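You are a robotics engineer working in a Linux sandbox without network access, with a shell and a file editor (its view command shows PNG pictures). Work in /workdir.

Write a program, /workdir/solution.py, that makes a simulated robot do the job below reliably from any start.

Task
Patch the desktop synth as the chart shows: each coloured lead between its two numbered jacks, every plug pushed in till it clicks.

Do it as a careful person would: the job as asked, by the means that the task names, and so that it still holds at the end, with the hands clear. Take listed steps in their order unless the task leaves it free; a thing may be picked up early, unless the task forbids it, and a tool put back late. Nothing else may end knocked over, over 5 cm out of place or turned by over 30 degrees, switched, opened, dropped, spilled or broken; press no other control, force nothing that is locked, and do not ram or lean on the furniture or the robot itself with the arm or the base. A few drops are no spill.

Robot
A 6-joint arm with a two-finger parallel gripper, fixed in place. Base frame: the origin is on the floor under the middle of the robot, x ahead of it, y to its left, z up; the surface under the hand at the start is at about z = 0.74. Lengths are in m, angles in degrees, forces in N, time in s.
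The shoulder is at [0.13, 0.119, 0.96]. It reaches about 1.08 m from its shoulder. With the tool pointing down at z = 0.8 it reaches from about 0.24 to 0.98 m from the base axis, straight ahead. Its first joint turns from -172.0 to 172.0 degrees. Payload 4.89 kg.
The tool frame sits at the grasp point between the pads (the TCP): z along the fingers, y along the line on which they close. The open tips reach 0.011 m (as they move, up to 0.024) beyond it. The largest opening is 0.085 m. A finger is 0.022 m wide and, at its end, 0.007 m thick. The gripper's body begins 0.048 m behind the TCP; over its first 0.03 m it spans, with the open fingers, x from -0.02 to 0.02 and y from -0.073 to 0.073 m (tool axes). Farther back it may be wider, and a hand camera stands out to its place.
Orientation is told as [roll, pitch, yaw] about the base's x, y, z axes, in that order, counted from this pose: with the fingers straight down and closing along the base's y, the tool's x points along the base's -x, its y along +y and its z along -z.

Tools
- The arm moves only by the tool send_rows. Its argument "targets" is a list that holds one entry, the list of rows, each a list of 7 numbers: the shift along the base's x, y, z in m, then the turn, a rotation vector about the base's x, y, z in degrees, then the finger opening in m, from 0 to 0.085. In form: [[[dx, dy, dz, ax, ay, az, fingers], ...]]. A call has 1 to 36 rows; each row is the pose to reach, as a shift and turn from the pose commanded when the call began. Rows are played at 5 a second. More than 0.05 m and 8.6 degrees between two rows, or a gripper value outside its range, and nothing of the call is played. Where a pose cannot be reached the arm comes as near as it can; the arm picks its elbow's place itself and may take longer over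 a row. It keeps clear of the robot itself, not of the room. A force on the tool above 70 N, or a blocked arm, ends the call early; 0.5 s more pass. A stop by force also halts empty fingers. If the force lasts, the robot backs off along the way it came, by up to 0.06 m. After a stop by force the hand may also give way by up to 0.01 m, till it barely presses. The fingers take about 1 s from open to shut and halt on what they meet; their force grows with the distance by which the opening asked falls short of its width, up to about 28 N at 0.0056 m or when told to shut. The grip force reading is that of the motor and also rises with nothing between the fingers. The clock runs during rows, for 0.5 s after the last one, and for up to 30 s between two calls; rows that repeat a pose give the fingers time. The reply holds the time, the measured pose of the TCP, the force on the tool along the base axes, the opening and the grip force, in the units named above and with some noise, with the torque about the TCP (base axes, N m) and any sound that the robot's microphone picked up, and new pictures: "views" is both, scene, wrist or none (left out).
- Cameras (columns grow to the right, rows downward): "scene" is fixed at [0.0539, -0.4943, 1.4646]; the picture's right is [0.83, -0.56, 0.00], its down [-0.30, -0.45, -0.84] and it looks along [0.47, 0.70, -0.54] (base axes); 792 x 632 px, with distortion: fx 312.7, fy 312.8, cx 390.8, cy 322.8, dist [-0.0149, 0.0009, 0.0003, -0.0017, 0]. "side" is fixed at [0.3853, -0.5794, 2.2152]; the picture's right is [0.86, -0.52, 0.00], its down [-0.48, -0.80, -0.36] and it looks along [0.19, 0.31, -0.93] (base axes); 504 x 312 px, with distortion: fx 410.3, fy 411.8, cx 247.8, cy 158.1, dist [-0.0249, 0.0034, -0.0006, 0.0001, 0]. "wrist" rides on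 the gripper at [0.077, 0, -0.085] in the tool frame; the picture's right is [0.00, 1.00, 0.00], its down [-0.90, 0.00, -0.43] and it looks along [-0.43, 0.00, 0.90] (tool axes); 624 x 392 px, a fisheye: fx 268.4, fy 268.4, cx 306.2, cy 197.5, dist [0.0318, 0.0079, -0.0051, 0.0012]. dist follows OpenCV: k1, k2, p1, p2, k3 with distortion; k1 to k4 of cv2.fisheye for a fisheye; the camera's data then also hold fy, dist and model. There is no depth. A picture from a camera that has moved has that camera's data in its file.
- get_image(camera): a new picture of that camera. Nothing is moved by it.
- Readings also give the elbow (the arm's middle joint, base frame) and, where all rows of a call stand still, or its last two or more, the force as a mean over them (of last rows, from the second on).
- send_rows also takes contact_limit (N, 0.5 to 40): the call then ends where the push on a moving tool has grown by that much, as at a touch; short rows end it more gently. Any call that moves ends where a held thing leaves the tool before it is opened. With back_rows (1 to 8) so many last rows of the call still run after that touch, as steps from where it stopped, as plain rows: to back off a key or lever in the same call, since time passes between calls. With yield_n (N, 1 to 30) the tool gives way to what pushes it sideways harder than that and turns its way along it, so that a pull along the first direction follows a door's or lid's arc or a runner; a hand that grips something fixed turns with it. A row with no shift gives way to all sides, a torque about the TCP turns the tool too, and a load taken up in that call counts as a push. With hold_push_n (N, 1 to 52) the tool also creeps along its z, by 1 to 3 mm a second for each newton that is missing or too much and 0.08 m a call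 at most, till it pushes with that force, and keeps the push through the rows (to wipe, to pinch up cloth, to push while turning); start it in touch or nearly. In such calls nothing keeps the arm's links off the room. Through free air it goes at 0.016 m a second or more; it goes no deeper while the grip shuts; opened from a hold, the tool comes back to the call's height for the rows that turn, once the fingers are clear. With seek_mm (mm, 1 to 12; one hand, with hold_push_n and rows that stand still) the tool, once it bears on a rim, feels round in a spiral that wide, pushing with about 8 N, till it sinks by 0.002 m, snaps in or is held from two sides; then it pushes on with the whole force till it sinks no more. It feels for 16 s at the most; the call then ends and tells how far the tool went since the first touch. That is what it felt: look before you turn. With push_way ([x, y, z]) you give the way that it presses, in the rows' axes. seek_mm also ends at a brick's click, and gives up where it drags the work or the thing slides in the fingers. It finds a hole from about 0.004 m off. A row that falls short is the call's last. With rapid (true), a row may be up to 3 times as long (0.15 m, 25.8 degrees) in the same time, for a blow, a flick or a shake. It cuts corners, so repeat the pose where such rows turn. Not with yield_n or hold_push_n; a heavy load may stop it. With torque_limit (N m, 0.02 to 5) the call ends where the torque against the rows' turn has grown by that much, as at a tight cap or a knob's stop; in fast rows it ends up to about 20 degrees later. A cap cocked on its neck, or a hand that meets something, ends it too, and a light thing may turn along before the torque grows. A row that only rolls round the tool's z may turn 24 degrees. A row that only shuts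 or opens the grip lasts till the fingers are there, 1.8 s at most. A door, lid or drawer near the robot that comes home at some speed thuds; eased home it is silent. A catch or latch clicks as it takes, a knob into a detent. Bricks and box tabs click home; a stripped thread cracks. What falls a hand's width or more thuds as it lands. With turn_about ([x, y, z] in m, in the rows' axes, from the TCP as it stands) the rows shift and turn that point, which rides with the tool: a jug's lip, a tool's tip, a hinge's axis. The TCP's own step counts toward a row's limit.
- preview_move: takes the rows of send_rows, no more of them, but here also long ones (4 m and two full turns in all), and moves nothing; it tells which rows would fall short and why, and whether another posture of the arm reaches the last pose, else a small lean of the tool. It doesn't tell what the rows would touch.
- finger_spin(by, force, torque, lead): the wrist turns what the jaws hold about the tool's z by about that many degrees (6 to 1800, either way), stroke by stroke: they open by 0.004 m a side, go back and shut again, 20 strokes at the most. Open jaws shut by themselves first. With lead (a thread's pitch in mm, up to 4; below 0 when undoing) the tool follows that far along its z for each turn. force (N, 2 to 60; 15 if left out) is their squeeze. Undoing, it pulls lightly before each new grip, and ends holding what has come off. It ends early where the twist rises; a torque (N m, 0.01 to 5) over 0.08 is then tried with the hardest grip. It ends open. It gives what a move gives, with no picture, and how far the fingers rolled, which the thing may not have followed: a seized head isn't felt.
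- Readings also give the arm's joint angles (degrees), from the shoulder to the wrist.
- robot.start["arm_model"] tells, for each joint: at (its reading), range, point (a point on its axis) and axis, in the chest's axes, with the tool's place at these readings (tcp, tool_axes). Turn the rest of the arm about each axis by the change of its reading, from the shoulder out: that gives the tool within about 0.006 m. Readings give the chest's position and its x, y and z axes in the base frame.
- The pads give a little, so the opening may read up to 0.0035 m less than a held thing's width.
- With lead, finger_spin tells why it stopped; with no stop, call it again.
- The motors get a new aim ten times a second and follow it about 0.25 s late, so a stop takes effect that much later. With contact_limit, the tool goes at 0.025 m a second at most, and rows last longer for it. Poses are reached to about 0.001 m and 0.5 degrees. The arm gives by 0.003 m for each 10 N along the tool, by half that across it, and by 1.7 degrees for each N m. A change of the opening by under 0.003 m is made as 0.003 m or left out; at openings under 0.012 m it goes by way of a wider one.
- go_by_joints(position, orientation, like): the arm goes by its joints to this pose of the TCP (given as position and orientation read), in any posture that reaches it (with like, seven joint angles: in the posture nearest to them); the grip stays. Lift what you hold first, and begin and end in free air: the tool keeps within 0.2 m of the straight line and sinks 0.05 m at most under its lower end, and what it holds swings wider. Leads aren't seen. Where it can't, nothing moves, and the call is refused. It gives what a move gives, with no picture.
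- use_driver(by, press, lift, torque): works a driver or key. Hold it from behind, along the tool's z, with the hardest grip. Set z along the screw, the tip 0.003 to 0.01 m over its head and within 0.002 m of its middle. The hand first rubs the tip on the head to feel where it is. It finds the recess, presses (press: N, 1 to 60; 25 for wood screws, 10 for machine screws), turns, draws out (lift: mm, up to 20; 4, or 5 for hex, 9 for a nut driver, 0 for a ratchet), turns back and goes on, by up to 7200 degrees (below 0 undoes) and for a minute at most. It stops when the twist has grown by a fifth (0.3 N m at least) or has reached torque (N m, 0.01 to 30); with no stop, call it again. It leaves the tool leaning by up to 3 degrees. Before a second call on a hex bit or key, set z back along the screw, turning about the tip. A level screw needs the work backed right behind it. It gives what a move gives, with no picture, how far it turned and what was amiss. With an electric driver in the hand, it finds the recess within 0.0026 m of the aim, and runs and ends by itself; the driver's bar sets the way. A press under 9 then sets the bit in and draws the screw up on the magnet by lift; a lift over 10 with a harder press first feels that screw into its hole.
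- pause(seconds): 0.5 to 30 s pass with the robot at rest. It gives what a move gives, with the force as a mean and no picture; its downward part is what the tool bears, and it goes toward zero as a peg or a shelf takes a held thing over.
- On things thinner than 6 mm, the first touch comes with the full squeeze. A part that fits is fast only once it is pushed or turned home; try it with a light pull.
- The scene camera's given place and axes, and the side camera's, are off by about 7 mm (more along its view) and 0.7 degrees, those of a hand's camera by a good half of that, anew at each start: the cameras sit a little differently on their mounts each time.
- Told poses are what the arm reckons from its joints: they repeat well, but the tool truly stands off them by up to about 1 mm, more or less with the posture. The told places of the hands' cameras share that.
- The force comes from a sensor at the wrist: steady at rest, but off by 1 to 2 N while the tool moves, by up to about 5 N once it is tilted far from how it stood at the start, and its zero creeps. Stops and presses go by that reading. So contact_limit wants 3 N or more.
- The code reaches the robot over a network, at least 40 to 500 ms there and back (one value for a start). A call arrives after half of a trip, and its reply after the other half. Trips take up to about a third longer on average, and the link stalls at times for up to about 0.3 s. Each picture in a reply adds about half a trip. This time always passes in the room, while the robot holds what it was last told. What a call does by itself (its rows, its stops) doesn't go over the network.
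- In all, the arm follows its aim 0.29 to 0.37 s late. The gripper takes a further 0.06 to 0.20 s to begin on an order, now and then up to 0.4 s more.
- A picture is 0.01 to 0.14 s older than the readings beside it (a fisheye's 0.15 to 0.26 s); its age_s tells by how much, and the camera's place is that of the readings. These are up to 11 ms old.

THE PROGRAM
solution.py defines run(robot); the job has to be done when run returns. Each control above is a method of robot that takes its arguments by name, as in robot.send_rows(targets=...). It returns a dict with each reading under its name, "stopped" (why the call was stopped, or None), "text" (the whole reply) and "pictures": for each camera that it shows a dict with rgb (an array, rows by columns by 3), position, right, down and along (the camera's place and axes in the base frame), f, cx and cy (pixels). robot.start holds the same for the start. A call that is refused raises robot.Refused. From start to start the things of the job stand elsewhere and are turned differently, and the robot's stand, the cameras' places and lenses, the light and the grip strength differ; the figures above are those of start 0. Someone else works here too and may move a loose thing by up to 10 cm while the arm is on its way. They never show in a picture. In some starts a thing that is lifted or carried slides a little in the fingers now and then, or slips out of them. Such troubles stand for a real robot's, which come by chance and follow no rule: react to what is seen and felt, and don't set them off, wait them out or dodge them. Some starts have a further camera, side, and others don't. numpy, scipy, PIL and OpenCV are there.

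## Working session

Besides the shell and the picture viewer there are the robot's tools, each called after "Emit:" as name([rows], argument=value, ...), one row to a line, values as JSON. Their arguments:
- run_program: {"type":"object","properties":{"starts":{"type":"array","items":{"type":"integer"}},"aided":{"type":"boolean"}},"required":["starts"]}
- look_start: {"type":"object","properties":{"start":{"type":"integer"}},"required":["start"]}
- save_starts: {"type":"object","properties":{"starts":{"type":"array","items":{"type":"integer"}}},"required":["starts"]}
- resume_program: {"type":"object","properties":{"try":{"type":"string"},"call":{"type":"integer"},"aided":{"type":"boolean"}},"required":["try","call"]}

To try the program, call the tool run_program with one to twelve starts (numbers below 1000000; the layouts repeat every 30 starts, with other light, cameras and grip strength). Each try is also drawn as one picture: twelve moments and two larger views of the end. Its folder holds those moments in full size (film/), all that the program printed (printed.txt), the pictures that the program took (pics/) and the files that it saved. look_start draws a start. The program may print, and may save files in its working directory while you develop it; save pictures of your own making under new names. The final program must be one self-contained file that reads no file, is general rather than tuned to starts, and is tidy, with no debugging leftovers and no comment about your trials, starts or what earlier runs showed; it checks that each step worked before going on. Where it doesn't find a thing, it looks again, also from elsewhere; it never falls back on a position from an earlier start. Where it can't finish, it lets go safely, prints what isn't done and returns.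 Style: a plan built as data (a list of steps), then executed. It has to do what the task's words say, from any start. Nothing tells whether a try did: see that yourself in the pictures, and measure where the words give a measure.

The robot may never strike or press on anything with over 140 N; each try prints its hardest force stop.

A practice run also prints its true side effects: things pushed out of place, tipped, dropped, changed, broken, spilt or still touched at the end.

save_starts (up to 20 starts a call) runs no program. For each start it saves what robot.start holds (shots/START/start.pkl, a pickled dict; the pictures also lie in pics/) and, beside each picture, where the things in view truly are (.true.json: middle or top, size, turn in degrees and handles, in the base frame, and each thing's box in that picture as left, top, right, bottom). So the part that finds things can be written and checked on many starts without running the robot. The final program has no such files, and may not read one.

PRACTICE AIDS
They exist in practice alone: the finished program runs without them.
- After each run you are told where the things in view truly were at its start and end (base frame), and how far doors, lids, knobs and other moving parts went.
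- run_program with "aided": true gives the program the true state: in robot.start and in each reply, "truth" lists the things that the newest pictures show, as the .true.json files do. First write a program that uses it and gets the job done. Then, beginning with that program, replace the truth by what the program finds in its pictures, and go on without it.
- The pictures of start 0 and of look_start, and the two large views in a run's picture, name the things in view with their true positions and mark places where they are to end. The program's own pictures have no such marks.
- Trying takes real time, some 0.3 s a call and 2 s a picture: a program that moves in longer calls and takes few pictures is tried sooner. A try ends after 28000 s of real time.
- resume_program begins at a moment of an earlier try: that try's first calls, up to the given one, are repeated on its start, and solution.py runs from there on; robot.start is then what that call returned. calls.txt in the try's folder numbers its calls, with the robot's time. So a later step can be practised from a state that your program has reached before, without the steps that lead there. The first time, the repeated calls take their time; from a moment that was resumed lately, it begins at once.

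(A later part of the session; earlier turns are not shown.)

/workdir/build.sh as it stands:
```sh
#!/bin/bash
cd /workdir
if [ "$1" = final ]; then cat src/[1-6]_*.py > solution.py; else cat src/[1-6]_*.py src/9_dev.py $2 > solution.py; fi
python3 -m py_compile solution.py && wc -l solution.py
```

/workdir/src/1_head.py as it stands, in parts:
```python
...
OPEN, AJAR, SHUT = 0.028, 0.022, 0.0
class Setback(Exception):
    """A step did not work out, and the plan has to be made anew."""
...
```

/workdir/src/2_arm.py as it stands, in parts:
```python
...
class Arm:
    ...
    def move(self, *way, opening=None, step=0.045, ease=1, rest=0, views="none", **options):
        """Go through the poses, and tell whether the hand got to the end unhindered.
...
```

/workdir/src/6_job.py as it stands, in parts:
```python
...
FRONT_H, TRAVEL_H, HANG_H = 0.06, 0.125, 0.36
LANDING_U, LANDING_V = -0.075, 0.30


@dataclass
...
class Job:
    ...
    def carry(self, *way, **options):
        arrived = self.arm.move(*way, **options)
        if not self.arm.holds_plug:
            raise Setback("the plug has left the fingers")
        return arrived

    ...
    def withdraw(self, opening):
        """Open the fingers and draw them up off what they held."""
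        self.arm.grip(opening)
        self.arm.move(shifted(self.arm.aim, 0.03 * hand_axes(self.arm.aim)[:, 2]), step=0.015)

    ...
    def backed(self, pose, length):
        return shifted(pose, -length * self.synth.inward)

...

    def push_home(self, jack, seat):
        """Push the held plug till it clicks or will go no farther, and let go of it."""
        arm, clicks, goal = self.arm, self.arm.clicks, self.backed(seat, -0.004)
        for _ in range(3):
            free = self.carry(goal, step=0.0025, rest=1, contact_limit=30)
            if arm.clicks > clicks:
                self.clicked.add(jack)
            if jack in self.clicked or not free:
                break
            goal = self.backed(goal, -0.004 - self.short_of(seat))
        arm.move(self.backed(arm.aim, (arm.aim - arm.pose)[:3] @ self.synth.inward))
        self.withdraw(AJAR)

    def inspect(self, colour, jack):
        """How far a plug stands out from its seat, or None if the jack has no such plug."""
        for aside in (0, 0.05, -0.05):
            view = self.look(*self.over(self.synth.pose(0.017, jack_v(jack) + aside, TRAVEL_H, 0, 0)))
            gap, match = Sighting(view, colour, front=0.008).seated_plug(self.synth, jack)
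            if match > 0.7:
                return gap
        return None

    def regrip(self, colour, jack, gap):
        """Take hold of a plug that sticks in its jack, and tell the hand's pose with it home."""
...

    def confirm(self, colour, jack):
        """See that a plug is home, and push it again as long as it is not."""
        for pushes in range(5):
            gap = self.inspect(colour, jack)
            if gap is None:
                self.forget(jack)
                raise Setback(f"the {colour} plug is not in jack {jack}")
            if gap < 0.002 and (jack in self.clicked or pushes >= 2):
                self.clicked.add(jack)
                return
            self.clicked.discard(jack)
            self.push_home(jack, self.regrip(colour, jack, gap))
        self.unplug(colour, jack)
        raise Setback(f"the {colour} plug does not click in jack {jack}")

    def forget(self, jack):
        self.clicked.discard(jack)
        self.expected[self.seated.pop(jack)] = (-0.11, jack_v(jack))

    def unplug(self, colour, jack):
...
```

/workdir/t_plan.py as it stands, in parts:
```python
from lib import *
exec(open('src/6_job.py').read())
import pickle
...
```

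Emit:
resume_program(try="012_start46", call=23, aided=true)

```text
start 46: the program ran to its end; ended at 343 s after 109 calls; force stops 0; side effects: ds red b is still touched; picture: runs/014_start46/film.png
truly, at the start (base frame, m): red synth lead middle [0.583, 0.341, 0.758]; red synth plug middle [0.686, 0.362, 0.762], turned -89.0 degrees; red synth plug middle [0.687, 0.322, 0.762], turned -89.0 degrees; yellow synth lead middle [0.584, 0.261, 0.758]; yellow synth plug middle [0.687, 0.282, 0.762], turned -89.0 degrees; yellow synth plug middle [0.688, 0.242, 0.762], turned -89.0 degrees; blue synth lead middle [0.585, 0.182, 0.758]; blue synth plug middle [0.688, 0.202, 0.762], turned -89.0 degrees; blue synth plug middle [0.689, 0.162, 0.762], turned -89.0 degrees; green synth lead middle [0.592, -0.391, 0.758]; green synth plug middle [0.696, -0.37, 0.762], turned -89.0 degrees; green synth plug middle [0.696, -0.41, 0.762], turned -89.0 degrees; white synth lead middle [0.594, -0.473, 0.758]; white synth plug middle [0.697, -0.452, 0.762], turned -89.0 degrees; white synth plug middle [0.697, -0.492, 0.762], turned -89.0 degrees; desktop synth middle [0.473, -0.109, 0.821], turned -89.0 degrees
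truly, at the end (base frame, m): red synth lead middle [0.285, -0.057, 0.749]; red synth plug middle [0.334, 0.074, 0.747], turned -28.0 degrees; red synth plug middle [0.382, -0.109, 0.808], turned -102.0 degrees; yellow synth lead middle [0.584, 0.261, 0.758]; yellow synth plug middle [0.687, 0.282, 0.762], turned -89.0 degrees; yellow synth plug middle [0.688, 0.242, 0.762], turned -89.0 degrees; blue synth lead middle [0.585, 0.182, 0.758]; blue synth plug middle [0.688, 0.202, 0.762], turned -89.0 degrees; blue synth plug middle [0.689, 0.162, 0.762], turned -89.0 degrees; green synth lead middle [0.592, -0.391, 0.758]; green synth plug middle [0.696, -0.37, 0.762], turned -89.0 degrees; green synth plug middle [0.696, -0.41, 0.762], turned -89.0 degrees; white synth lead middle [0.594, -0.473, 0.758]; white synth plug middle [0.697, -0.452, 0.762], turned -89.0 degrees; white synth plug middle [0.698, -0.492, 0.762], turned -89.0 degrees; desktop synth middle [0.474, -0.108, 0.821], turned -89.0 degrees
```

```bash
cd /workdir && cut -c1-215 runs/014_start46/log.txt | sed 's/^[0-9]* t=\([0-9.]*\) _run.exp/\1/; s/STOP.*  red/STOP red/; s/ T \[[^]]*\]//' | awk '/=====/{n=0} {n++; if(n!=2 && n!=3) print}' | head -100
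```

```text
===== exp 7 0 0
63.2 cont [-41.   -0.4   0.1] -0.2 9.7 0.0 F [-6.7 -2.1  1.2] w 0.014     red off [1.2 0.1 0.6] yaw -0 rise 0 
65.5 hold,push [-33.3  -0.6   0.4] -0.2 9.3 0.0 F [-9.9 -2.3  1. ] w 0.014     red off [1.5 0.3 0.3] yaw -0 rise 0 
69.5 hold,push [-24.3  -1.   -0.2] 0.0 9.3 -0.2 F [-11.1  -3.    0.8] w 0.0132     red off [-0.5  0.5  0.6] yaw -1 rise 1 
73.4 hold,push [-19.9  -0.8  -0.6] -0.2 8.7 -0.3 F [-15.8  -5.   -0.6] w 0.0132   HEARD snap  red off [-0.9  0.3  0.9] yaw -0 rise 1 
RESULT 7 0 0 True 3 -2.1 [[0.474, -0.108, 0.821]]
74.7  [-19.9  -0.7  -0.7] -0.3 9.0 -0.3 F [-11.   -5.2  -1.9] w 0.0132     red off [-0.9  0.2  1. ] yaw -0 rise 1 
78.5  [-67.6   0.2   0.2] 0.3 10.4 0.1 F [-0.   0.3 -0.2] w 0.0132   HEARD pop  red off [-1.2  0.4  0.8] yaw 0 rise -1 
===== exp 7 2 0
84.8 cont [-39.7  -2.    0.7] 1.7 10.0 -0.2 F [-4.9 -4.   0.1] w 0.0132     red off [-1.2  0.1  1.3] yaw -0 rise -1 
87.2 hold,push [-31.7  -1.9   0.4] 1.8 9.6 -0.1 F [-10.1  -3.3   0.3] w 0.0132     red off [-1.1  0.9  0.7] yaw -0 rise -1 
91.1 hold,push [-21.6  -1.6  -0.3] 2.0 9.3 0.0 F [-10.8  -1.5  -1.9] w 0.0132     red off [-2.2  0.9  1. ] yaw -2 rise 0 
95.1 hold,push [-17.8  -1.5  -0.1] 1.7 9.0 0.0 F [-14.2  -3.3  -0.6] w 0.0132   HEARD snap  red off [-3.   0.8  0.8] yaw -1 rise 0 
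RESULT 7 2 0 True 3 -4.2 [[0.474, -0.108, 0.821]]
96.4  [-17.7  -1.4  -0.3] 1.7 9.2 0.1 F [-9.1 -2.6 -1.9] w 0.0132     red off [-3.1  0.7  0.6] yaw -1 rise 1 
100.3  [-68.3  -0.9   0.8] 2.3 10.3 -0.1 F [ 0.   0.2 -0.3] w 0.0132   HEARD pop  red off [-2.4 -0.   0.2] yaw 0 rise -1 
===== exp 7 -2 0
107.0 cont [-38.7   1.1   0.5] -2.0 10.3 -0.1 F [-4.8 -1.   0.8] w 0.0132     red off [-3.1 -0.1  0.5] yaw 1 rise -1 
109.4 hold,push [-32.4   0.2   0.2] -1.8 9.9 -0.1 F [-10.3  -2.8   1.6] w 0.0132     red off [-3.4  0.7  0.8] yaw 0 rise -1 
113.3 hold,push [-27.8  -0.2  -0.6] -1.7 8.7 -0.2 F [-18.4  -6.    1.2] w 0.0132     red off [-4.   0.1  0.9] yaw 0 rise 1 
117.3 hold,push [-25.2  -0.1  -1.3] -1.6 8.8 -0.4 F [-18.4  -7.8  -1.4] w 0.0132     red off [-5.7 -0.1  1.6] yaw 0 rise 1 
RESULT 7 -2 0 False 3 3.2 [[0.474, -0.108, 0.821]]
118.6  [-25.1  -0.2  -1.4] -1.5 9.1 -0.3 F [-11.2  -5.4  -4.3] w 0.0132     red off [-5.7 -0.   1.7] yaw -0 rise 1 
122.1  [-67.4   1.7   1.1] -2.2 10.3 0.1 F [ 0.1  0.  -0.2] w 0.0132     red off [-5.4  0.4  2.2] yaw 1 rise -2 
===== exp 7 0 2
128.7 cont [-38.1  -0.4  -0.8] -0.0 12.3 -0.1 F [-1.7 -2.4 -0.2] w 0.0127     red off [-5.7  0.1  1.5] yaw -0 rise 0 
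131.0 hold,push [-26.5  -0.5  -0.6] 0.1 11.9 0.0 F [-8.  -2.1  2. ] w 0.0127     red off [-5.3 -0.2  1.6] yaw 0 rise -1 
135.2 hold,push [-18.   -0.7  -1.4] 0.1 11.7 -0.3 F [-7.2 -3.6  0.6] w 0.0127     red off [-5.9  0.3  1.8] yaw -1 rise 1 
139.2 hold,push [-15.5  -0.6  -2.1] 0.0 11.9 -0.2 F [-14.   -2.7  -0.1] w 0.0132   HEARD snap  red off [-6.3  0.2  2.4] yaw -1 rise 1 
RESULT 7 0 2 True 3 -6.5 [[0.473, -0.108, 0.821]]
140.5  [-15.5  -0.6  -2.1] -0.1 12.0 -0.2 F [-7.6 -2.7 -1.9] w 0.0127     red off [-6.4  0.2  2.4] yaw -0 rise 1 
144.4  [-68.7   0.4  -0.7] 0.1 12.1 0.1 F [-0.3  0.6 -0.1] w 0.0127   HEARD pop  red off [-6.1  0.7  2.4] yaw -1 rise 0 
===== exp 7 0 -2
151.0 cont [-39.   -0.3   1.7] -0.1 7.9 0.1 F [-2.6 -2.5  0.4] w 0.0127     red off [-5.8 -0.6  2.7] yaw 2 rise -5 
153.3 hold,push [-35.9  -0.5   2. ] -0.2 7.2 0.1 F [-14.7  -2.2   2.1] w 0.0127     red off [-5.8 -0.5  2.3] yaw 2 rise -5 
157.3 hold,push [-25.8  -0.4  -0.7] -0.1 7.2 0.0 F [-12.5  -2.6  -4.1] w 0.0127     red off [-6.   0.   1.3] yaw -0 rise 0 
161.2 hold,push [-19.3  -0.3  -1. ] -0.2 7.0 0.3 F [-11.9  -3.7  -3.9] w 0.0132     red off [-7.5  0.8  1.7] yaw -0 rise 0 
RESULT 7 0 -2 False 3 -2.7 [[0.474, -0.108, 0.821]]
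162.6  [-19.3  -0.2  -1. ] -0.2 7.0 0.3 F [-5.1 -3.4 -7.1] w 0.0132     red off [-7.5  0.7  1.7] yaw -0 rise 0 
166.3  [-69.    0.3   3. ] -0.2 8.2 0.1 F [-0.6 -0.1 -0.1] w 0.0132     red off [-6.8  0.   1. ] yaw 2 rise -4 
===== exp 7 3 0
172.9 cont [-38.   -2.2   0.7] 3.0 10.3 0.2 F [-0.5  0.   0.5] w 0.0127     red off [-6.8  0.   1.6] yaw 0 rise -2 
175.2 hold,push [-32.3  -2.    0.8] 2.6 9.7 0.2 F [-14.8  -2.2   2.3] w 0.0127     red off [-6.5 -0.3  1.6] yaw 1 rise -2 
179.2 hold,push [-24.9  -1.6  -0.5] 2.8 9.2 0.2 F [-17.    0.1   1.5] w 0.0132     red off [-6.8  0.9  1.1] yaw -1 rise 0 
183.1 hold,push [-17.1  -1.1  -0.4] 2.2 10.3 -0.4 F [-17.8   2.7  -0.7] w 0.0132     red off [-8.7  0.3  1.1] yaw -1 rise 0 
RESULT 7 3 0 False 3 -4.8 [[0.473, -0.108, 0.821]]
184.4  [-17.1  -1.   -0.4] 2.2 10.3 -0.3 F [-12.1   0.7  -1.3] w 0.0132     red off [-8.7  0.3  1.1] yaw -1 rise 0 
188.4  [-67.4  -2.7   0.4] 3.4 10.1 0.1 F [-0.   0.5 -0. ] w 0.0132     red off [ 4.7  0.3 -0.7] yaw -1 rise 0 
===== exp 7 -3 0
194.5 cont [-44.7   1.9   0.1] -2.6 9.9 0.1 F [-1.8  0.3 -0.4] w 0.0127 STOP red off [ 3.9  1.  -0.7] yaw -1 rise 1 
196.2 cont [-44.6   2.    0.2] -3.1 9.4 -0.3 F [-16.9   0.3   3.2] w 0.0127     red off [ 3.8  0.9 -0.8] yaw -0 rise 1 
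198.6 hold,push [-44.2   1.9  -0.2] -3.2 9.1 -0.3 F [-16.8  -0.4   2.5] w 0.0127     red off [ 4.4  1.  -0.8] yaw -0 rise 2 
202.5 hold,push [-38.1   1.2   0.4] -3.0 9.2 -0.5 F [-17.3  -4.1   1.1] w 0.0132     red off [2.3 0.3 0. ] yaw 0 rise 1 
206.5 hold,push [-32.9   0.6  -0.6] -2.9 9.1 -0.4 F [-16.2  -4.4  -1.2] w 0.0135     red off [-0.9  0.4  0.9] yaw 1 rise 1 
RESULT 7 -3 0 False 3 11.0 [[0.473, -0.108, 0.821]]
207.8  [-32.9   0.7  -0.6] -2.9 9.3 -0.4 F [-11.8  -3.8  -1.6] w 0.0135     red off [-0.9  0.3  1. ] yaw 1 rise 1 
210.9  [-68.3   2.2   0.5] -3.2 10.5 0.2 F [ 0.2  0.1 -0.1] w 0.0127     red off [ 0.6 -0.2  1.2] yaw -0 rise 0 
===== exp 7 0 3
217.2 cont [-41.4  -0.1  -2.4] -0.1 12.7 0.2 F [ 0.2 -0.3  0.4] w 0.0127 STOP red off [0.6 1.1 1.1] yaw -1 rise 3 
218.5 cont [-41.4  -0.   -2.3] -0.3 12.7 -0.2 F [-10.8  -1.3   1.7] w 0.0127     red off [0.6 1.1 1.3] yaw -1 rise 2 
220.8 hold,push [-35.   -0.4  -1.4] -0.3 12.5 -0.2 F [-10.5  -0.7   1.9] w 0.0127     red off [0.2 1.  0.5] yaw -0 rise 2 
224.8 hold,push [-29.6  -0.5  -1.3] 0.1 12.4 -0.1 F [-9.3 -2.5  2.2] w 0.0127     red off [-0.2  0.1  1.7] yaw -1 rise 1 
228.7 hold,push [-24.   -0.8  -1.7] 0.2 12.3 -0.3 F [-11.6  -0.9   2. ] w 0.0132     red off [-1.9  0.4  2.1] yaw -1 rise 1 
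RESULT 7 0 3 False 3 2.0 [[0.473, -0.108, 0.821]]
230.1  [-23.9  -0.8  -1.8] 0.1 12.5 -0.3 F [-7.2 -1.9  0.3] w 0.0132     red off [-1.9  0.4  2.2] yaw -1 rise 1 
233.6  [-69.5   0.2  -2.1] 0.1 12.9 0.2 F [-0.3 -0.3 -0.1] w 0.0127     red off [-1.3  0.8  1.8] yaw -1 rise 0 
===== exp 7 0 -3
240.2 cont [-41.3  -0.2   2.6] -0.1 6.8 -0.2 F [-11.   -0.7   1.6] w 0.0127     red off [-1.4  0.3  1.7] yaw 2 rise -5 
242.5 hold,push [-41.1  -0.1   2.6] -0.2 6.5 -0.2 F [-17.3  -1.2   2.4] w 0.0127     red off [-1.6  0.2  1.7] yaw 2 rise -5 
246.5 hold,push [-30.6   0.1  -0.4] -0.4 5.9 0.0 F [-13.3  -3.4  -5.3] w 0.0127     red off [-2.2  0.5  1.1] yaw -0 rise 0 
250.4 hold,push [-22.8  -0.   -0.8] -0.1 5.8 -0.3 F [-9.8 -4.4 -6.2] w 0.0132     red off [-3.   0.6  1.2] yaw -0 rise 1 
RESULT 7 0 -3 False 3 0.8 [[0.473, -0.108, 0.821]]
251.7  [-22.8  -0.1  -0.8] -0.1 6.1 -0.2 F [-3.8 -2.6 -7. ] w 0.0132     red off [-3.   0.7  1.2] yaw -0 rise 1 
255.5  [-69.1   0.2   3.8] -0.0 7.2 0.1 F [ 0.3  0.6 -0.1] w 0.0132     red off [-0.7  0.4 -0.2] yaw 0 rise -3 
===== exp 7 -4 0
262.1 cont [-41.5   2.8   1.1] -4.0 9.9 0.1 F [-11.7   2.    3.1] w 0.0127     red off [-1.2 -0.1 -0.1] yaw 0 rise -1 
264.4 hold,push [-41.2   2.9   0.7] -4.2 9.6 0.0 F [-16.9   0.    4. ] w 0.0127     red off [-0.6  0.1  0. ] yaw -0 rise 0 
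268.4 hold,push [-37.    2.   -0.4] -3.9 8.9 -0.1 F [-16.7  -3.2   0.7] w 0.0132     red off [-1.8  0.6  0.7] yaw 0 rise 1 
272.3 hold,push [-31.6   1.1  -0.9] -3.6 9.0 -0.4 F [-18.   -6.6  -1.7] w 0.0135     red off [-4.2 -0.1  1.2] yaw 1 rise 1 
RESULT 7 -4 0 False 3 9.7 [[0.473, -0.108, 0.821]]
273.6  [-31.5   1.1  -1. ] -3.7 9.5 -0.3 F [-9.6 -5.7 -2.4] w 0.0135     red off [-4.3  0.   1.4] yaw 1 rise 1 
276.8  [-67.5   3.5   0.9] -4.1 10.3 0.0 F [-0.2  0.2 -0.2] w 0.0127     red off [ 9.8  0.  -1.6] yaw 1 rise 1 
===== exp 7 3 3
281.9 cont [-55.9  -1.   -4.5] 2.8 12.0 0.2 F [-0.3 -0.2  0.2] w 0.0127 STOP red off [ 4.5  2.  -1.5] yaw -4 rise 11 
283.8 cont [-54.3  -0.8  -4.4] 2.6 11.8 0.3 F [-1.9  0.2 -0.1] w 0.0127 STOP red off [ 4.1  2.1 -0.9] yaw -5 rise 12 
286.1 hold,push [-54.2  -2.   -3.7] 3.2 12.4 -0.2 F [-18.3   0.3  -2.9] w 0.0127     red off [ 4.   1.9 -1.8] yaw -5 rise 13 
290.0 hold,push [-52.7  -2.2  -3.5] 3.2 12.3 0.0 F [-19.9  -0.3  -3.2] w 0.0127     red off [ 2.5  2.5 -1. ] yaw -6 rise 13 
294.0 hold,push [-50.9  -2.2  -3.5] 3.3 12.6 -0.2 F [-14.1   0.9  -2.8] w 0.0127     red off [ 1.9  2.5 -1.7] yaw -6 rise 15 
RESULT 7 3 3 False 3 29.0 [[0.474, -0.108, 0.821]]
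295.3  [-50.8  -2.2  -3.4] 3.3 12.7 -0.2 F [-7.3  0.7 -4.4] w 0.0127     red off [ 1.8  2.5 -1.8] yaw -6 rise 15 
297.8  [-68.6  -2.9  -1.1] 3.3 13.7 -0.1 F [-0.1  0.6 -0.3] w 0.0127     red off [ 1.7  2.7 -1.4] yaw -7 rise 16 
===== exp 3 -3 0
304.1 cont [-51.2 137.6  -0.4] -2.9 10.0 -17.9 F [-2.8  0.8 -1.2] w 0.0127 STOP red off [ 1.4  3.5 -1.5] yaw -8 rise 14 
306.1 cont [-49.9 138.3  -0.5] -3.5 9.9 -18.1 F [-0.8  1.2  0.1] w 0.0127 STOP red off [ 0.4  4.3 -2.3] yaw -9 rise 17 
308.5 hold,push [-48.1 137.4  -1.4] -2.8 9.7 -18.2 F [-16.8  -1.9  -2.1] w 0.0132     red off [-0.2  4.1 -2.1] yaw -10 rise 19 
312.6 hold,push [-47.5 137.4  -1.7] -2.6 9.1 -18.1 F [-19.   -2.6  -4.6] w 0.0132     red off [-0.6  4.  -3.1] yaw -10 rise 20 
316.5 hold,push [-46.3 137.   -2.3] -2.7 9.5 -18.2 F [-18.3  -2.2  -4.6] w 0.0127     red off [-0.7  4.7 -2.9] yaw -11 rise 21 
RESULT 3 -3 0 False 3 24.4 [[0.474, -0.108, 0.821]]
317.8  [-46.5 137.1  -2.1] -2.7 9.6 -18.2 F [-10.8  -2.4  -5.9] w 0.0127     red off [-0.6  4.6 -3. ] yaw -11 rise 21 
320.4  [-66.4 138.6   1.6] -2.8 10.6 -18.1 F [-0.4  0.6 -0.7] w 0.0127     red off [-0.5  5.3 -3. ] yaw -11 rise 22 
```

```bash
cd /workdir && python3 - <<'E'
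p='src/6_job.py'; s=open(p).read()
old=s[s.index("    def push_home("):s.index("    def inspect(")]
new='''    def push_home(self, jack, seat):
        """Push the held plug till it clicks or jams, and let go of it."""
        arm, clicks, inward = self.arm, self.arm.clicks, self.synth.inward
        for beyond in (0.004, 0.007, 0.010):
            free = self.carry(self.backed(seat, -beyond), step=0.0022, rest=2, contact_limit=24)
            if arm.clicks > clicks:
                self.clicked.add(jack)
            if jack in self.clicked or not free or -inward @ arm.reply["wrist_force"] > JAM_FORCE:
                break
        arm.move(self.backed(arm.aim, (arm.aim - arm.pose)[:3] @ inward))
        self.withdraw(AJAR)

'''
s=s.replace(old,new)
old=s[s.index("    def confirm("):s.index("    def forget(")]
new='''    def confirm(self, colour, jack):
        """See that a plug is home; if it isn't, or hasn't clicked, take it anew and push again."""
        for retries in (3, 2, 1, 0):
            gap = self.inspect(colour, jack)
            if gap is None:
                self.forget(jack)
                raise Setback(f"the {colour} plug is not in jack {jack}")
            if jack in self.clicked and gap < 0.003:
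                return
            self.clicked.discard(jack)
            if retries:
                seat = self.regrip(colour, jack, gap)
                self.carry(self.backed(seat, max(gap, 0.012)), step=0.003)
                self.push_home(jack, seat)
        self.unplug(colour, jack)
        raise Setback(f"the {colour} plug does not click in jack {jack}")

'''
s=s.replace(old,new)
s=s.replace("LANDING_U, LANDING_V = -0.075, 0.30\n","LANDING_U, LANDING_V = -0.075, 0.30\nJAM_FORCE = 19\n")
open(p,'w').write(s)
E
./build.sh
```

```text
1139 solution.py
```

Emit:
run_program(starts=[30,46,39,42,49,41,35,52,31,58,53,32], aided=true)

```text
start 30: the program ran to its end; ended at 666 s after 251 calls; force stops 0; side effects: none; picture: runs/015_start30/film.png
truly, at the start (base frame, m): red synth lead middle [0.666, 0.258, 0.758]; red synth plug middle [0.769, 0.278, 0.762], turned -90.0 degrees; red synth plug middle [0.769, 0.238, 0.762], turned -90.0 degrees; yellow synth lead middle [0.666, 0.178, 0.758]; yellow synth plug middle [0.769, 0.198, 0.762], turned -90.0 degrees; yellow synth plug middle [0.769, 0.158, 0.762], turned -90.0 degrees; blue synth lead middle [0.666, 0.099, 0.758]; blue synth plug middle [0.769, 0.118, 0.762], turned -90.0 degrees; blue synth plug middle [0.769, 0.078, 0.762], turned -90.0 degrees; green synth lead middle [0.665, -0.474, 0.758]; green synth plug middle [0.769, -0.454, 0.762], turned -90.0 degrees; green synth plug middle [0.769, -0.494, 0.762], turned -90.0 degrees; white synth lead middle [0.665, -0.556, 0.758]; white synth plug middle [0.769, -0.536, 0.762], turned -90.0 degrees; white synth plug middle [0.769, -0.576, 0.762], turned -90.0 degrees
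truly, at the end (base frame, m): red synth lead middle [0.413, -0.02, 0.772]; red synth plug middle [0.509, 0.014, 0.8], turned -90.0 degrees; red synth plug middle [0.51, -0.054, 0.8], turned -90.0 degrees; yellow synth lead middle [0.413, -0.122, 0.772]; yellow synth plug middle [0.51, -0.088, 0.8], turned -90.0 degrees; yellow synth plug middle [0.51, -0.156, 0.8], turned -90.0 degrees; blue synth lead middle [0.413, -0.17, 0.774]; blue synth plug middle [0.51, -0.122, 0.8], turned -90.0 degrees; blue synth plug middle [0.509, -0.224, 0.8], turned -90.0 degrees; green synth lead middle [0.413, -0.292, 0.772]; green synth plug middle [0.509, -0.258, 0.8], turned -90.0 degrees; green synth plug middle [0.51, -0.326, 0.8], turned -90.0 degrees; white synth lead middle [0.413, -0.34, 0.774]; white synth plug middle [0.51, -0.292, 0.8], turned -90.0 degrees; white synth plug middle [0.509, -0.394, 0.8], turned -90.0 degrees; desktop synth middle [0.551, -0.19, 0.821], turned -90.0 degrees
truly, parts that move: kitchen scale tare button slides from 0 (shut) to 2 (open) mm: -0 at the start, -0 to -0 on the way, -0 at the end

start 46: the program ran to its end; ended at 480 s after 212 calls; force stops 0; side effects: none; picture: runs/015_start46/film.png
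truly, at the start (base frame, m): red synth lead middle [0.583, 0.341, 0.758]; red synth plug middle [0.686, 0.362, 0.762], turned -89.0 degrees; red synth plug middle [0.687, 0.322, 0.762], turned -89.0 degrees; yellow synth lead middle [0.584, 0.261, 0.758]; yellow synth plug middle [0.687, 0.282, 0.762], turned -89.0 degrees; yellow synth plug middle [0.688, 0.242, 0.762], turned -89.0 degrees; blue synth lead middle [0.585, 0.182, 0.758]; blue synth plug middle [0.688, 0.202, 0.762], turned -89.0 degrees; blue synth plug middle [0.689, 0.162, 0.762], turned -89.0 degrees; green synth lead middle [0.592, -0.391, 0.758]; green synth plug middle [0.696, -0.37, 0.762], turned -89.0 degrees; green synth plug middle [0.696, -0.41, 0.762], turned -89.0 degrees; white synth lead middle [0.594, -0.473, 0.758]; white synth plug middle [0.697, -0.452, 0.762], turned -89.0 degrees; white synth plug middle [0.697, -0.492, 0.762], turned -89.0 degrees; desktop synth middle [0.473, -0.109, 0.821], turned -89.0 degrees
truly, at the end (base frame, m): red synth lead middle [0.334, 0.056, 0.773]; red synth plug middle [0.43, 0.095, 0.8], turned -89.0 degrees; red synth plug middle [0.431, 0.027, 0.8], turned -89.0 degrees; yellow synth lead middle [0.344, -0.041, 0.773]; yellow synth plug middle [0.432, -0.075, 0.8], turned -90.0 degrees; yellow synth plug middle [0.431, -0.007, 0.8], turned -89.0 degrees; blue synth lead middle [0.337, -0.091, 0.773]; blue synth plug middle [0.432, -0.041, 0.8], turned -89.0 degrees; blue synth plug middle [0.433, -0.143, 0.8], turned -89.0 degrees; green synth lead middle [0.338, -0.211, 0.772]; green synth plug middle [0.434, -0.177, 0.8], turned -89.0 degrees; green synth plug middle [0.435, -0.245, 0.8], turned -89.0 degrees; white synth lead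 middle [0.338, -0.261, 0.774]; white synth plug middle [0.434, -0.211, 0.8], turned -90.0 degrees; white synth plug middle [0.435, -0.313, 0.8], turned -89.0 degrees; desktop synth middle [0.474, -0.109, 0.821], turned -89.0 degrees
truly, parts that move: kitchen scale tare button slides from 0 (shut) to 2 (open) mm: -0 at the start, -0 to -0 on the way, -0 at the end; heated propagator lamp switch turns from 0 (shut) to 48 (open) degrees: -0 at the start, -0 to -0 on the way, -0 at the end

start 39: the program ran to its end; ended at 481 s after 211 calls; force stops 0; side effects: none; picture: runs/015_start39/film.png
truly, at the start (base frame, m): red synth lead middle [0.578, 0.315, 0.758]; red synth plug middle [0.68, 0.336, 0.762], turned -90.0 degrees; red synth plug middle [0.681, 0.296, 0.762], turned -89.0 degrees; yellow synth lead middle [0.578, 0.235, 0.758]; yellow synth plug middle [0.681, 0.256, 0.762], turned -90.0 degrees; yellow synth plug middle [0.682, 0.216, 0.762], turned -89.0 degrees; blue synth lead middle [0.579, 0.155, 0.758]; blue synth plug middle [0.682, 0.176, 0.762], turned -90.0 degrees; blue synth plug middle [0.682, 0.136, 0.762], turned -89.0 degrees; green synth lead middle [0.584, -0.417, 0.758]; green synth plug middle [0.687, -0.396, 0.762], turned -90.0 degrees; green synth plug middle [0.687, -0.436, 0.762], turned -89.0 degrees; white synth lead middle [0.584, -0.499, 0.758]; white synth plug middle [0.688, -0.478, 0.762], turned -90.0 degrees; white synth plug middle [0.688, -0.518, 0.762], turned -89.0 degrees; desktop synth middle [0.466, -0.134, 0.821], turned -89.0 degrees
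truly, at the end (base frame, m): red synth lead middle [0.335, 0.032, 0.774]; red synth plug middle [0.424, 0.001, 0.8], turned -90.0 degrees; red synth plug middle [0.423, 0.069, 0.8], turned -89.0 degrees; yellow synth lead middle [0.328, -0.064, 0.772]; yellow synth plug middle [0.424, -0.033, 0.8], turned -89.0 degrees; yellow synth plug middle [0.425, -0.101, 0.8], turned -89.0 degrees; blue synth lead middle [0.329, -0.117, 0.774]; blue synth plug middle [0.425, -0.067, 0.8], turned -89.0 degrees; blue synth plug middle [0.425, -0.169, 0.8], turned -89.0 degrees; green synth lead middle [0.329, -0.236, 0.772]; green synth plug middle [0.426, -0.203, 0.8], turned -89.0 degrees; green synth plug middle [0.426, -0.271, 0.8], turned -89.0 degrees; white synth lead middle [0.33, -0.286, 0.774]; white synth plug middle [0.426, -0.237, 0.8], turned -89.0 degrees; white synth plug middle [0.426, -0.339, 0.8], turned -89.0 degrees; desktop synth middle [0.466, -0.134, 0.821], turned -89.0 degrees
truly, parts that move: kitchen scale tare button slides from 0 (shut) to 2 (open) mm: -0 at the start, -0 to -0 on the way, -0 at the end

start 42: the program ran to its end; ended at 516 s after 207 calls; force stops 0; side effects: none; picture: runs/015_start42/film.png
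truly, at the start (base frame, m): red synth lead middle [0.578, 0.143, 0.758]; red synth plug middle [0.681, 0.163, 0.762], turned -90.0 degrees; red synth plug middle [0.681, 0.123, 0.762], turned -90.0 degrees; yellow synth lead middle [0.578, 0.063, 0.758]; yellow synth plug middle [0.681, 0.083, 0.762], turned -90.0 degrees; yellow synth plug middle [0.68, 0.043, 0.762], turned -90.0 degrees; blue synth lead middle [0.577, -0.016, 0.758]; blue synth plug middle [0.68, 0.003, 0.762], turned -90.0 degrees; blue synth plug middle [0.68, -0.037, 0.762], turned -90.0 degrees; green synth lead middle [0.574, -0.589, 0.758]; green synth plug middle [0.678, -0.569, 0.762], turned -90.0 degrees; green synth plug middle [0.677, -0.609, 0.762], turned -90.0 degrees; white synth lead middle [0.573, -0.671, 0.758]; white synth plug middle [0.677, -0.651, 0.762], turned -90.0 degrees; white synth plug middle [0.677, -0.691, 0.762], turned -90.0 degrees; desktop synth middle [0.46, -0.304, 0.821], turned -90.0 degrees
truly, at the end (base frame, m): red synth lead middle [0.331, -0.152, 0.78]; red synth plug middle [0.42, -0.168, 0.8], turned -90.0 degrees; red synth plug middle [0.42, -0.1, 0.8], turned -90.0 degrees; yellow synth lead middle [0.324, -0.234, 0.771]; yellow synth plug middle [0.42, -0.202, 0.8], turned -90.0 degrees; yellow synth plug middle [0.419, -0.27, 0.8], turned -90.0 degrees; blue synth lead middle [0.323, -0.285, 0.774]; blue synth plug middle [0.42, -0.236, 0.8], turned -90.0 degrees; blue synth plug middle [0.419, -0.338, 0.8], turned -90.0 degrees; green synth lead middle [0.322, -0.404, 0.772]; green synth plug middle [0.419, -0.372, 0.8], turned -90.0 degrees; green synth plug middle [0.419, -0.44, 0.8], turned -90.0 degrees; white synth lead middle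 [0.322, -0.455, 0.774]; white synth plug middle [0.419, -0.406, 0.8], turned -90.0 degrees; white synth plug middle [0.418, -0.508, 0.8], turned -90.0 degrees; desktop synth middle [0.46, -0.304, 0.821], turned -90.0 degrees
truly, parts that move: kitchen scale tare button slides from 0 (shut) to 2 (open) mm: -0 at the start, -0 to -0 on the way, -0 at the end; heated propagator lamp switch turns from 0 (shut) to 48 (open) degrees: -0 at the start, -0 to -0 on the way, -0 at the end

start 49: the program ran to its end; ended at 512 s after 233 calls; force stops 0; side effects: none; picture: runs/015_start49/film.png
truly, at the start (base frame, m): red synth lead middle [0.59, 0.244, 0.758]; red synth plug middle [0.693, 0.265, 0.762], turned -90.0 degrees; red synth plug middle [0.693, 0.225, 0.762], turned -90.0 degrees; yellow synth lead middle [0.59, 0.164, 0.758]; yellow synth plug middle [0.693, 0.185, 0.762], turned -90.0 degrees; yellow synth plug middle [0.694, 0.145, 0.762], turned -90.0 degrees; blue synth lead middle [0.59, 0.085, 0.758]; blue synth plug middle [0.694, 0.105, 0.762], turned -90.0 degrees; blue synth plug middle [0.694, 0.065, 0.762], turned -90.0 degrees; green synth lead middle [0.592, -0.488, 0.758]; green synth plug middle [0.695, -0.467, 0.762], turned -90.0 degrees; green synth plug middle [0.695, -0.507, 0.762], turned -90.0 degrees; white synth lead middle [0.592, -0.57, 0.758]; white synth plug middle [0.696, -0.549, 0.762], turned -90.0 degrees; white synth plug middle [0.696, -0.589, 0.762], turned -90.0 degrees; desktop synth middle [0.476, -0.204, 0.821], turned -90.0 degrees
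truly, at the end (base frame, m): red synth lead middle [0.347, -0.043, 0.775]; red synth plug middle [0.434, 0.0, 0.8], turned -90.0 degrees; red synth plug middle [0.435, -0.068, 0.8], turned -90.0 degrees; yellow synth lead middle [0.339, -0.135, 0.771]; yellow synth plug middle [0.435, -0.102, 0.8], turned -90.0 degrees; yellow synth plug middle [0.435, -0.17, 0.8], turned -90.0 degrees; blue synth lead middle [0.339, -0.186, 0.774]; blue synth plug middle [0.435, -0.136, 0.8], turned -90.0 degrees; blue synth plug middle [0.435, -0.238, 0.8], turned -90.0 degrees; green synth lead middle [0.339, -0.307, 0.772]; green synth plug middle [0.435, -0.272, 0.8], turned -90.0 degrees; green synth plug middle [0.435, -0.34, 0.8], turned -90.0 degrees; white synth lead middle [0.339, -0.356, 0.775]; white synth plug middle [0.435, -0.306, 0.8], turned -90.0 degrees; white synth plug middle [0.436, -0.408, 0.8], turned -90.0 degrees; desktop synth middle [0.476, -0.204, 0.821], turned -90.0 degrees
truly, parts that move: heated propagator lamp switch turns from 0 (shut) to 48 (open) degrees: -0 at the start, -0 to -0 on the way, -0 at the end

start 41: the program ran to its end; ended at 565 s after 207 calls; force stops 0; side effects: none; picture: runs/015_start41/film.png
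truly, at the start (base frame, m): red synth lead middle [0.773, -0.121, 0.758]; red synth plug middle [0.86, -0.18, 0.762], turned -135.0 degrees; red synth plug middle [0.832, -0.208, 0.762], turned -135.0 degrees; yellow synth lead middle [0.717, -0.177, 0.758]; yellow synth plug middle [0.804, -0.236, 0.762], turned -135.0 degrees; yellow synth plug middle [0.775, -0.265, 0.762], turned -135.0 degrees; blue synth lead middle [0.66, -0.233, 0.758]; blue synth plug middle [0.747, -0.293, 0.762], turned -135.0 degrees; blue synth plug middle [0.719, -0.321, 0.762], turned -135.0 degrees; green synth lead middle [0.255, -0.638, 0.758]; green synth plug middle [0.342, -0.697, 0.762], turned -135.0 degrees; green synth plug middle [0.314, -0.725, 0.762], turned -135.0 degrees; white synth lead middle [0.196, -0.696, 0.758]; white synth plug middle [0.284, -0.755, 0.762], turned -135.0 degrees; white synth plug middle [0.256, -0.783, 0.762], turned -135.0 degrees; desktop synth middle [0.374, -0.355, 0.821], turned -135.0 degrees
truly, at the end (base frame, m): red synth lead middle [0.397, -0.139, 0.773]; red synth plug middle [0.49, -0.182, 0.8], turned -135.0 degrees; red synth plug middle [0.442, -0.23, 0.8], turned -135.0 degrees; yellow synth lead middle [0.327, -0.21, 0.771]; yellow synth plug middle [0.418, -0.255, 0.8], turned -135.0 degrees; yellow synth plug middle [0.37, -0.303, 0.8], turned -135.0 degrees; blue synth lead middle [0.291, -0.246, 0.774]; blue synth plug middle [0.394, -0.279, 0.8], turned -135.0 degrees; blue synth plug middle [0.321, -0.351, 0.8], turned -135.0 degrees; green synth lead middle [0.206, -0.329, 0.772]; green synth plug middle [0.297, -0.375, 0.8], turned -135.0 degrees; green synth plug middle [0.249, -0.423, 0.8], turned -135.0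 degrees; white synth lead middle [0.17, -0.365, 0.774]; white synth plug middle [0.273, -0.399, 0.8], turned -135.0 degrees; white synth plug middle [0.201, -0.471, 0.8], turned -135.0 degrees; desktop synth middle [0.375, -0.356, 0.821], turned -135.0 degrees
truly, parts that move: kitchen scale tare button slides from 0 (shut) to 2 (open) mm: -0 at the start, -0 to -0 on the way, -0 at the end; heated propagator lamp switch turns from 0 (shut) to 48 (open) degrees: -0 at the start, -0 to -0 on the way, -0 at the end

start 35: the program ran to its end; ended at 531 s after 218 calls; force stops 0; side effects: none; picture: runs/015_start35/film.png
truly, at the start (base frame, m): red synth lead middle [0.755, 0.238, 0.758]; red synth plug middle [0.858, 0.258, 0.762], turned -90.0 degrees; red synth plug middle [0.858, 0.218, 0.762], turned -90.0 degrees; yellow synth lead middle [0.755, 0.158, 0.758]; yellow synth plug middle [0.858, 0.178, 0.762], turned -90.0 degrees; yellow synth plug middle [0.858, 0.138, 0.762], turned -90.0 degrees; blue synth lead middle [0.754, 0.079, 0.758]; blue synth plug middle [0.858, 0.098, 0.762], turned -90.0 degrees; blue synth plug middle [0.858, 0.058, 0.762], turned -90.0 degrees; green synth lead middle [0.754, -0.494, 0.758]; green synth plug middle [0.857, -0.474, 0.762], turned -90.0 degrees; green synth plug middle [0.857, -0.514, 0.762], turned -90.0 degrees; white synth lead middle [0.753, -0.576, 0.758]; white synth plug middle [0.857, -0.556, 0.762], turned -90.0 degrees; white synth plug middle [0.857, -0.596, 0.762], turned -90.0 degrees; desktop synth middle [0.638, -0.21, 0.821], turned -90.0 degrees
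truly, at the end (base frame, m): red synth lead middle [0.501, -0.04, 0.773]; red synth plug middle [0.598, -0.006, 0.8], turned -90.0 degrees; red synth plug middle [0.598, -0.074, 0.8], turned -90.0 degrees; yellow synth lead middle [0.502, -0.14, 0.771]; yellow synth plug middle [0.598, -0.108, 0.8], turned -90.0 degrees; yellow synth plug middle [0.598, -0.176, 0.8], turned -90.0 degrees; blue synth lead middle [0.502, -0.191, 0.774]; blue synth plug middle [0.598, -0.142, 0.8], turned -90.0 degrees; blue synth plug middle [0.598, -0.244, 0.8], turned -90.0 degrees; green synth lead middle [0.501, -0.31, 0.772]; green synth plug middle [0.598, -0.278, 0.8], turned -90.0 degrees; green synth plug middle [0.598, -0.346, 0.8], turned -90.0 degrees; white synth lead middle [0.501, -0.361, 0.775]; white synth plug middle [0.598, -0.312, 0.8], turned -90.0 degrees; white synth plug middle [0.598, -0.413, 0.8], turned -90.0 degrees; desktop synth middle [0.639, -0.21, 0.821], turned -90.0 degrees
truly, parts that move: kitchen scale tare button slides from 0 (shut) to 2 (open) mm: -0 at the start, -0 to -0 on the way, -0 at the end; heated propagator lamp switch turns from 0 (shut) to 48 (open) degrees: -0 at the start, -0 to -0 on the way, -0 at the end

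start 52: the program ran to its end; ended at 490 s after 207 calls; force stops 0; side effects: none; picture: runs/015_start52/film.png
truly, at the start (base frame, m): red synth lead middle [0.587, 0.259, 0.758]; red synth plug middle [0.69, 0.279, 0.762], turned -90.0 degrees; red synth plug middle [0.69, 0.239, 0.762], turned -90.0 degrees; yellow synth lead middle [0.588, 0.179, 0.758]; yellow synth plug middle [0.691, 0.2, 0.762], turned -90.0 degrees; yellow synth plug middle [0.691, 0.16, 0.762], turned -90.0 degrees; blue synth lead middle [0.588, 0.099, 0.758]; blue synth plug middle [0.691, 0.12, 0.762], turned -90.0 degrees; blue synth plug middle [0.692, 0.08, 0.762], turned -90.0 degrees; green synth lead middle [0.592, -0.473, 0.758]; green synth plug middle [0.696, -0.452, 0.762], turned -90.0 degrees; green synth plug middle [0.696, -0.492, 0.762], turned -90.0 degrees; white synth lead middle [0.593, -0.555, 0.758]; white synth plug middle [0.697, -0.534, 0.762], turned -90.0 degrees; white synth plug middle [0.697, -0.574, 0.762], turned -90.0 degrees; kitchen scale tare button middle [0.544, 0.495, 0.899], slid to -0.0 (shut 0.0, open 0.002)
truly, at the end (base frame, m): red synth lead middle [0.346, -0.029, 0.775]; red synth plug middle [0.433, 0.014, 0.8], turned -90.0 degrees; red synth plug middle [0.433, -0.054, 0.8], turned -90.0 degrees; yellow synth lead middle [0.338, -0.122, 0.771]; yellow synth plug middle [0.433, -0.088, 0.8], turned -90.0 degrees; yellow synth plug middle [0.434, -0.156, 0.8], turned -89.0 degrees; blue synth lead middle [0.338, -0.174, 0.774]; blue synth plug middle [0.434, -0.122, 0.8], turned -90.0 degrees; blue synth plug middle [0.435, -0.224, 0.8], turned -89.0 degrees; green synth lead middle [0.339, -0.292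, 0.772]; green synth plug middle [0.435, -0.258, 0.8], turned -90.0 degrees; green synth plug middle [0.435, -0.326, 0.8], turned -89.0 degrees; white synth lead middle [0.339, -0.342, 0.774]; white synth plug middle [0.435, -0.292, 0.8], turned -89.0 degrees; white synth plug middle [0.436, -0.394, 0.8], turned -90.0 degrees; desktop synth middle [0.475, -0.19, 0.821], turned -90.0 degrees
truly, parts that move: kitchen scale tare button slides from 0 (shut) to 2 (open) mm: -0 at the start, -0 to -0 on the way, -0 at the end

start 31: the program ran to its end; ended at 589 s after 218 calls; force stops 0; side effects: none; picture: runs/015_start31/film.png
truly, at the start (base frame, m): red synth lead middle [0.58, 0.187, 0.758]; red synth plug middle [0.683, 0.209, 0.762], turned -89.0 degrees; red synth plug middle [0.684, 0.169, 0.762], turned -89.0 degrees; yellow synth lead middle [0.582, 0.107, 0.758]; yellow synth plug middle [0.684, 0.129, 0.762], turned -89.0 degrees; yellow synth plug middle [0.685, 0.089, 0.762], turned -89.0 degrees; blue synth lead middle [0.583, 0.028, 0.758]; blue synth plug middle [0.686, 0.049, 0.762], turned -89.0 degrees; blue synth plug middle [0.686, 0.009, 0.762], turned -89.0 degrees; green synth lead middle [0.592, -0.545, 0.758]; green synth plug middle [0.695, -0.523, 0.762], turned -89.0 degrees; green synth plug middle [0.696, -0.563, 0.762], turned -89.0 degrees; white synth lead middle [0.593, -0.627, 0.758]; white synth plug middle [0.697, -0.605, 0.762], turned -89.0 degrees; white synth plug middle [0.697, -0.645, 0.762], turned -89.0 degrees; cress seedling middle [0.25, -0.82, 0.913], turned 80.0 degrees
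truly, at the end (base frame, m): red synth lead middle [0.341, -0.114, 0.78]; red synth plug middle [0.428, -0.127, 0.8], turned -89.0 degrees; red synth plug middle [0.428, -0.059, 0.8], turned -89.0 degrees; yellow synth lead middle [0.334, -0.195, 0.772]; yellow synth plug middle [0.43, -0.161, 0.8], turned -89.0 degrees; yellow synth plug middle [0.431, -0.229, 0.8], turned -89.0 degrees; blue synth lead middle [0.335, -0.245, 0.773]; blue synth plug middle [0.43, -0.195, 0.8], turned -89.0 degrees; blue synth plug middle [0.431, -0.297, 0.8], turned -89.0 degrees; green synth lead middle [0.336, -0.364, 0.772]; green synth plug middle [0.433, -0.331, 0.8], turned -89.0 degrees; green synth plug middle [0.433, -0.399, 0.8], turned -89.0 degrees; white synth lead middle [0.338, -0.416, 0.773]; white synth plug middle [0.433, -0.365, 0.8], turned -89.0 degrees; white synth plug middle [0.435, -0.467, 0.8], turned -89.0 degrees; desktop synth middle [0.472, -0.263, 0.821], turned -89.0 degrees
truly, parts that move: kitchen scale tare button slides from 0 (shut) to 2 (open) mm: -0 at the start, -0 to -0 on the way, -0 at the end

start 58: the program ran to its end; ended at 488 s after 214 calls; force stops 0; side effects: none; picture: runs/015_start58/film.png
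truly, at the start (base frame, m): red synth lead middle [0.71, 0.139, 0.758]; red synth plug middle [0.814, 0.154, 0.762], turned -93.0 degrees; red synth plug middle [0.812, 0.114, 0.762], turned -93.0 degrees; yellow synth lead middle [0.707, 0.059, 0.758]; yellow synth plug middle [0.81, 0.074, 0.762], turned -93.0 degrees; yellow synth plug middle [0.809, 0.034, 0.762], turned -93.0 degrees; blue synth lead middle [0.702, -0.02, 0.758]; blue synth plug middle [0.807, -0.006, 0.762], turned -93.0 degrees; blue synth plug middle [0.805, -0.046, 0.762], turned -93.0 degrees; green synth lead middle [0.675, -0.592, 0.758]; green synth plug middle [0.779, -0.577, 0.762], turned -93.0 degrees; green synth plug middle [0.777, -0.617, 0.762], turned -93.0 degrees; white synth lead middle [0.671, -0.674, 0.758]; white synth plug middle [0.775, -0.659, 0.762], turned -93.0 degrees; white synth plug middle [0.773, -0.699, 0.762], turned -93.0 degrees; kitchen scale tare button middle [0.644, 0.395, 0.899], slid to -0.0 (shut 0.0, open 0.002)
truly, at the end (base frame, m): red synth lead middle [0.443, -0.129, 0.774]; red synth plug middle [0.542, -0.097, 0.8], turned -93.0 degrees; red synth plug middle [0.539, -0.165, 0.8], turned -93.0 degrees; yellow synth lead middle [0.44, -0.227, 0.771]; yellow synth plug middle [0.538, -0.199, 0.8], turned -93.0 degrees; yellow synth plug middle [0.534, -0.267, 0.8], turned -93.0 degrees; blue synth lead middle [0.437, -0.279, 0.774]; blue synth plug middle [0.536, -0.233, 0.8], turned -93.0 degrees; blue synth plug middle [0.531, -0.335, 0.8], turned -93.0 degrees; green synth lead middle [0.431, -0.396, 0.772]; green synth plug middle [0.529, -0.369, 0.8], turned -93.0 degrees; green synth plug middle [0.526, -0.437, 0.8], turned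 -93.0 degrees; white synth lead middle [0.429, -0.448, 0.775]; white synth plug middle [0.528, -0.403, 0.8], turned -93.0 degrees; white synth plug middle [0.523, -0.505, 0.8], turned -93.0 degrees; desktop synth middle [0.574, -0.303, 0.821], turned -93.0 degrees
truly, parts that move: kitchen scale tare button slides from 0 (shut) to 2 (open) mm: -0 at the start, -0 to -0 on the way, -0 at the end; heated propagator lamp switch turns from 0 (shut) to 48 (open) degrees: -0 at the start, -0 to -0 on the way, -0 at the end; heated propagator warmth selector turns from 0 (shut) to 150 (open) degrees: 0 at the start, 0 to 0 on the way, 0 at the end

start 53: the program ran to its end; ended at 488 s after 218 calls; force stops 0; side effects: none; picture: runs/015_start53/film.png
truly, at the start (base frame, m): red synth lead middle [0.571, 0.315, 0.758]; red synth plug middle [0.673, 0.34, 0.762], turned -87.0 degrees; red synth plug middle [0.675, 0.3, 0.762], turned -87.0 degrees; yellow synth lead middle [0.575, 0.235, 0.758]; yellow synth plug middle [0.677, 0.26, 0.762], turned -87.0 degrees; yellow synth plug middle [0.679, 0.22, 0.762], turned -87.0 degrees; blue synth lead middle [0.579, 0.156, 0.758]; blue synth plug middle [0.681, 0.18, 0.762], turned -87.0 degrees; blue synth plug middle [0.683, 0.14, 0.762], turned -87.0 degrees; green synth lead middle [0.606, -0.416, 0.758]; green synth plug middle [0.709, -0.391, 0.762], turned -87.0 degrees; green synth plug middle [0.711, -0.431, 0.762], turned -87.0 degrees; white synth lead middle [0.61, -0.498, 0.758]; white synth plug middle [0.713, -0.473, 0.762], turned -87.0 degrees; white synth plug middle [0.715, -0.513, 0.762], turned -87.0 degrees; desktop synth middle [0.477, -0.138, 0.821], turned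 -87.0 degrees
truly, at the end (base frame, m): red synth lead middle [0.341, 0.022, 0.774]; red synth plug middle [0.43, -0.004, 0.8], turned -88.0 degrees; red synth plug middle [0.427, 0.064, 0.8], turned -87.0 degrees; yellow synth lead middle [0.338, -0.076, 0.771]; yellow synth plug middle [0.432, -0.038, 0.8], turned -87.0 degrees; yellow synth plug middle [0.435, -0.106, 0.8], turned -87.0 degrees; blue synth lead middle [0.34, -0.126, 0.774]; blue synth plug middle [0.434, -0.072, 0.8], turned -87.0 degrees; blue synth plug middle [0.438, -0.174, 0.8], turned -87.0 degrees; green synth lead middle [0.345, -0.247, 0.772]; green synth plug middle [0.44, -0.208, 0.8], turned -87.0 degrees; green synth plug middle [0.444, -0.276, 0.8], turned -87.0 degrees; white synth lead middle [0.348, -0.295, 0.775]; white synth plug middle [0.442, -0.242, 0.8], turned -87.0 degrees; white synth plug middle [0.447, -0.344, 0.8], turned -87.0 degrees; desktop synth middle [0.478, -0.138, 0.821], turned -87.0 degrees
truly, parts that move: kitchen scale tare button slides from 0 (shut) to 2 (open) mm: -0 at the start, -0 to -0 on the way, -0 at the end

start 32: the program ran to its end; ended at 467 s after 207 calls; force stops 0; side effects: none; picture: runs/015_start32/film.png
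truly, at the start (base frame, m): red synth lead middle [0.624, 0.191, 0.758]; red synth plug middle [0.727, 0.213, 0.762], turned -89.0 degrees; red synth plug middle [0.728, 0.173, 0.762], turned -89.0 degrees; yellow synth lead middle [0.626, 0.111, 0.758]; yellow synth plug middle [0.729, 0.133, 0.762], turned -89.0 degrees; yellow synth plug middle [0.73, 0.093, 0.762], turned -89.0 degrees; blue synth lead middle [0.627, 0.031, 0.758]; blue synth plug middle [0.73, 0.053, 0.762], turned -89.0 degrees; blue synth plug middle [0.731, 0.013, 0.762], turned -89.0 degrees; green synth lead middle [0.639, -0.541, 0.758]; green synth plug middle [0.742, -0.519, 0.762], turned -89.0 degrees; green synth plug middle [0.743, -0.559, 0.762], turned -89.0 degrees; white synth lead middle [0.641, -0.623, 0.758]; white synth plug middle [0.744, -0.601, 0.762], turned -89.0 degrees; white synth plug middle [0.745, -0.641, 0.762], turned -89.0 degrees; kitchen scale tare button middle [0.594, 0.445, 0.899], slid to -0.0 (shut 0.0, open 0.002)
truly, at the end (base frame, m): red synth lead middle [0.391, -0.113, 0.779]; red synth plug middle [0.474, -0.125, 0.8], turned -89.0 degrees; red synth plug middle [0.473, -0.057, 0.8], turned -89.0 degrees; yellow synth lead middle [0.38, -0.193, 0.772]; yellow synth plug middle [0.475, -0.159, 0.8], turned -89.0 degrees; yellow synth plug middle [0.477, -0.227, 0.8], turned -89.0 degrees; blue synth lead middle [0.381, -0.244, 0.774]; blue synth plug middle [0.476, -0.193, 0.8], turned -89.0 degrees; blue synth plug middle [0.478, -0.295, 0.8], turned -89.0 degrees; green synth lead middle [0.383, -0.363, 0.772]; green synth plug middle [0.479, -0.329, 0.8], turned -89.0 degrees; green synth plug middle [0.48, -0.397, 0.8], turned -89.0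 degrees; white synth lead middle [0.384, -0.414, 0.774]; white synth plug middle [0.48, -0.363, 0.8], turned -89.0 degrees; white synth plug middle [0.482, -0.465, 0.8], turned -89.0 degrees; desktop synth middle [0.518, -0.26, 0.821], turned -89.0 degrees
truly, parts that move: kitchen scale tare button slides from 0 (shut) to 2 (open) mm: -0 at the start, -0 to -0 on the way, -0 at the end; heated propagator lamp switch turns from 0 (shut) to 48 (open) degrees: -0 at the start, -0 to -0 on the way, -0 at the end; heated propagator warmth selector turns from 0 (shut) to 150 (open) degrees: 0 at the start, 0 to 0 on the way, 0 at the end
```

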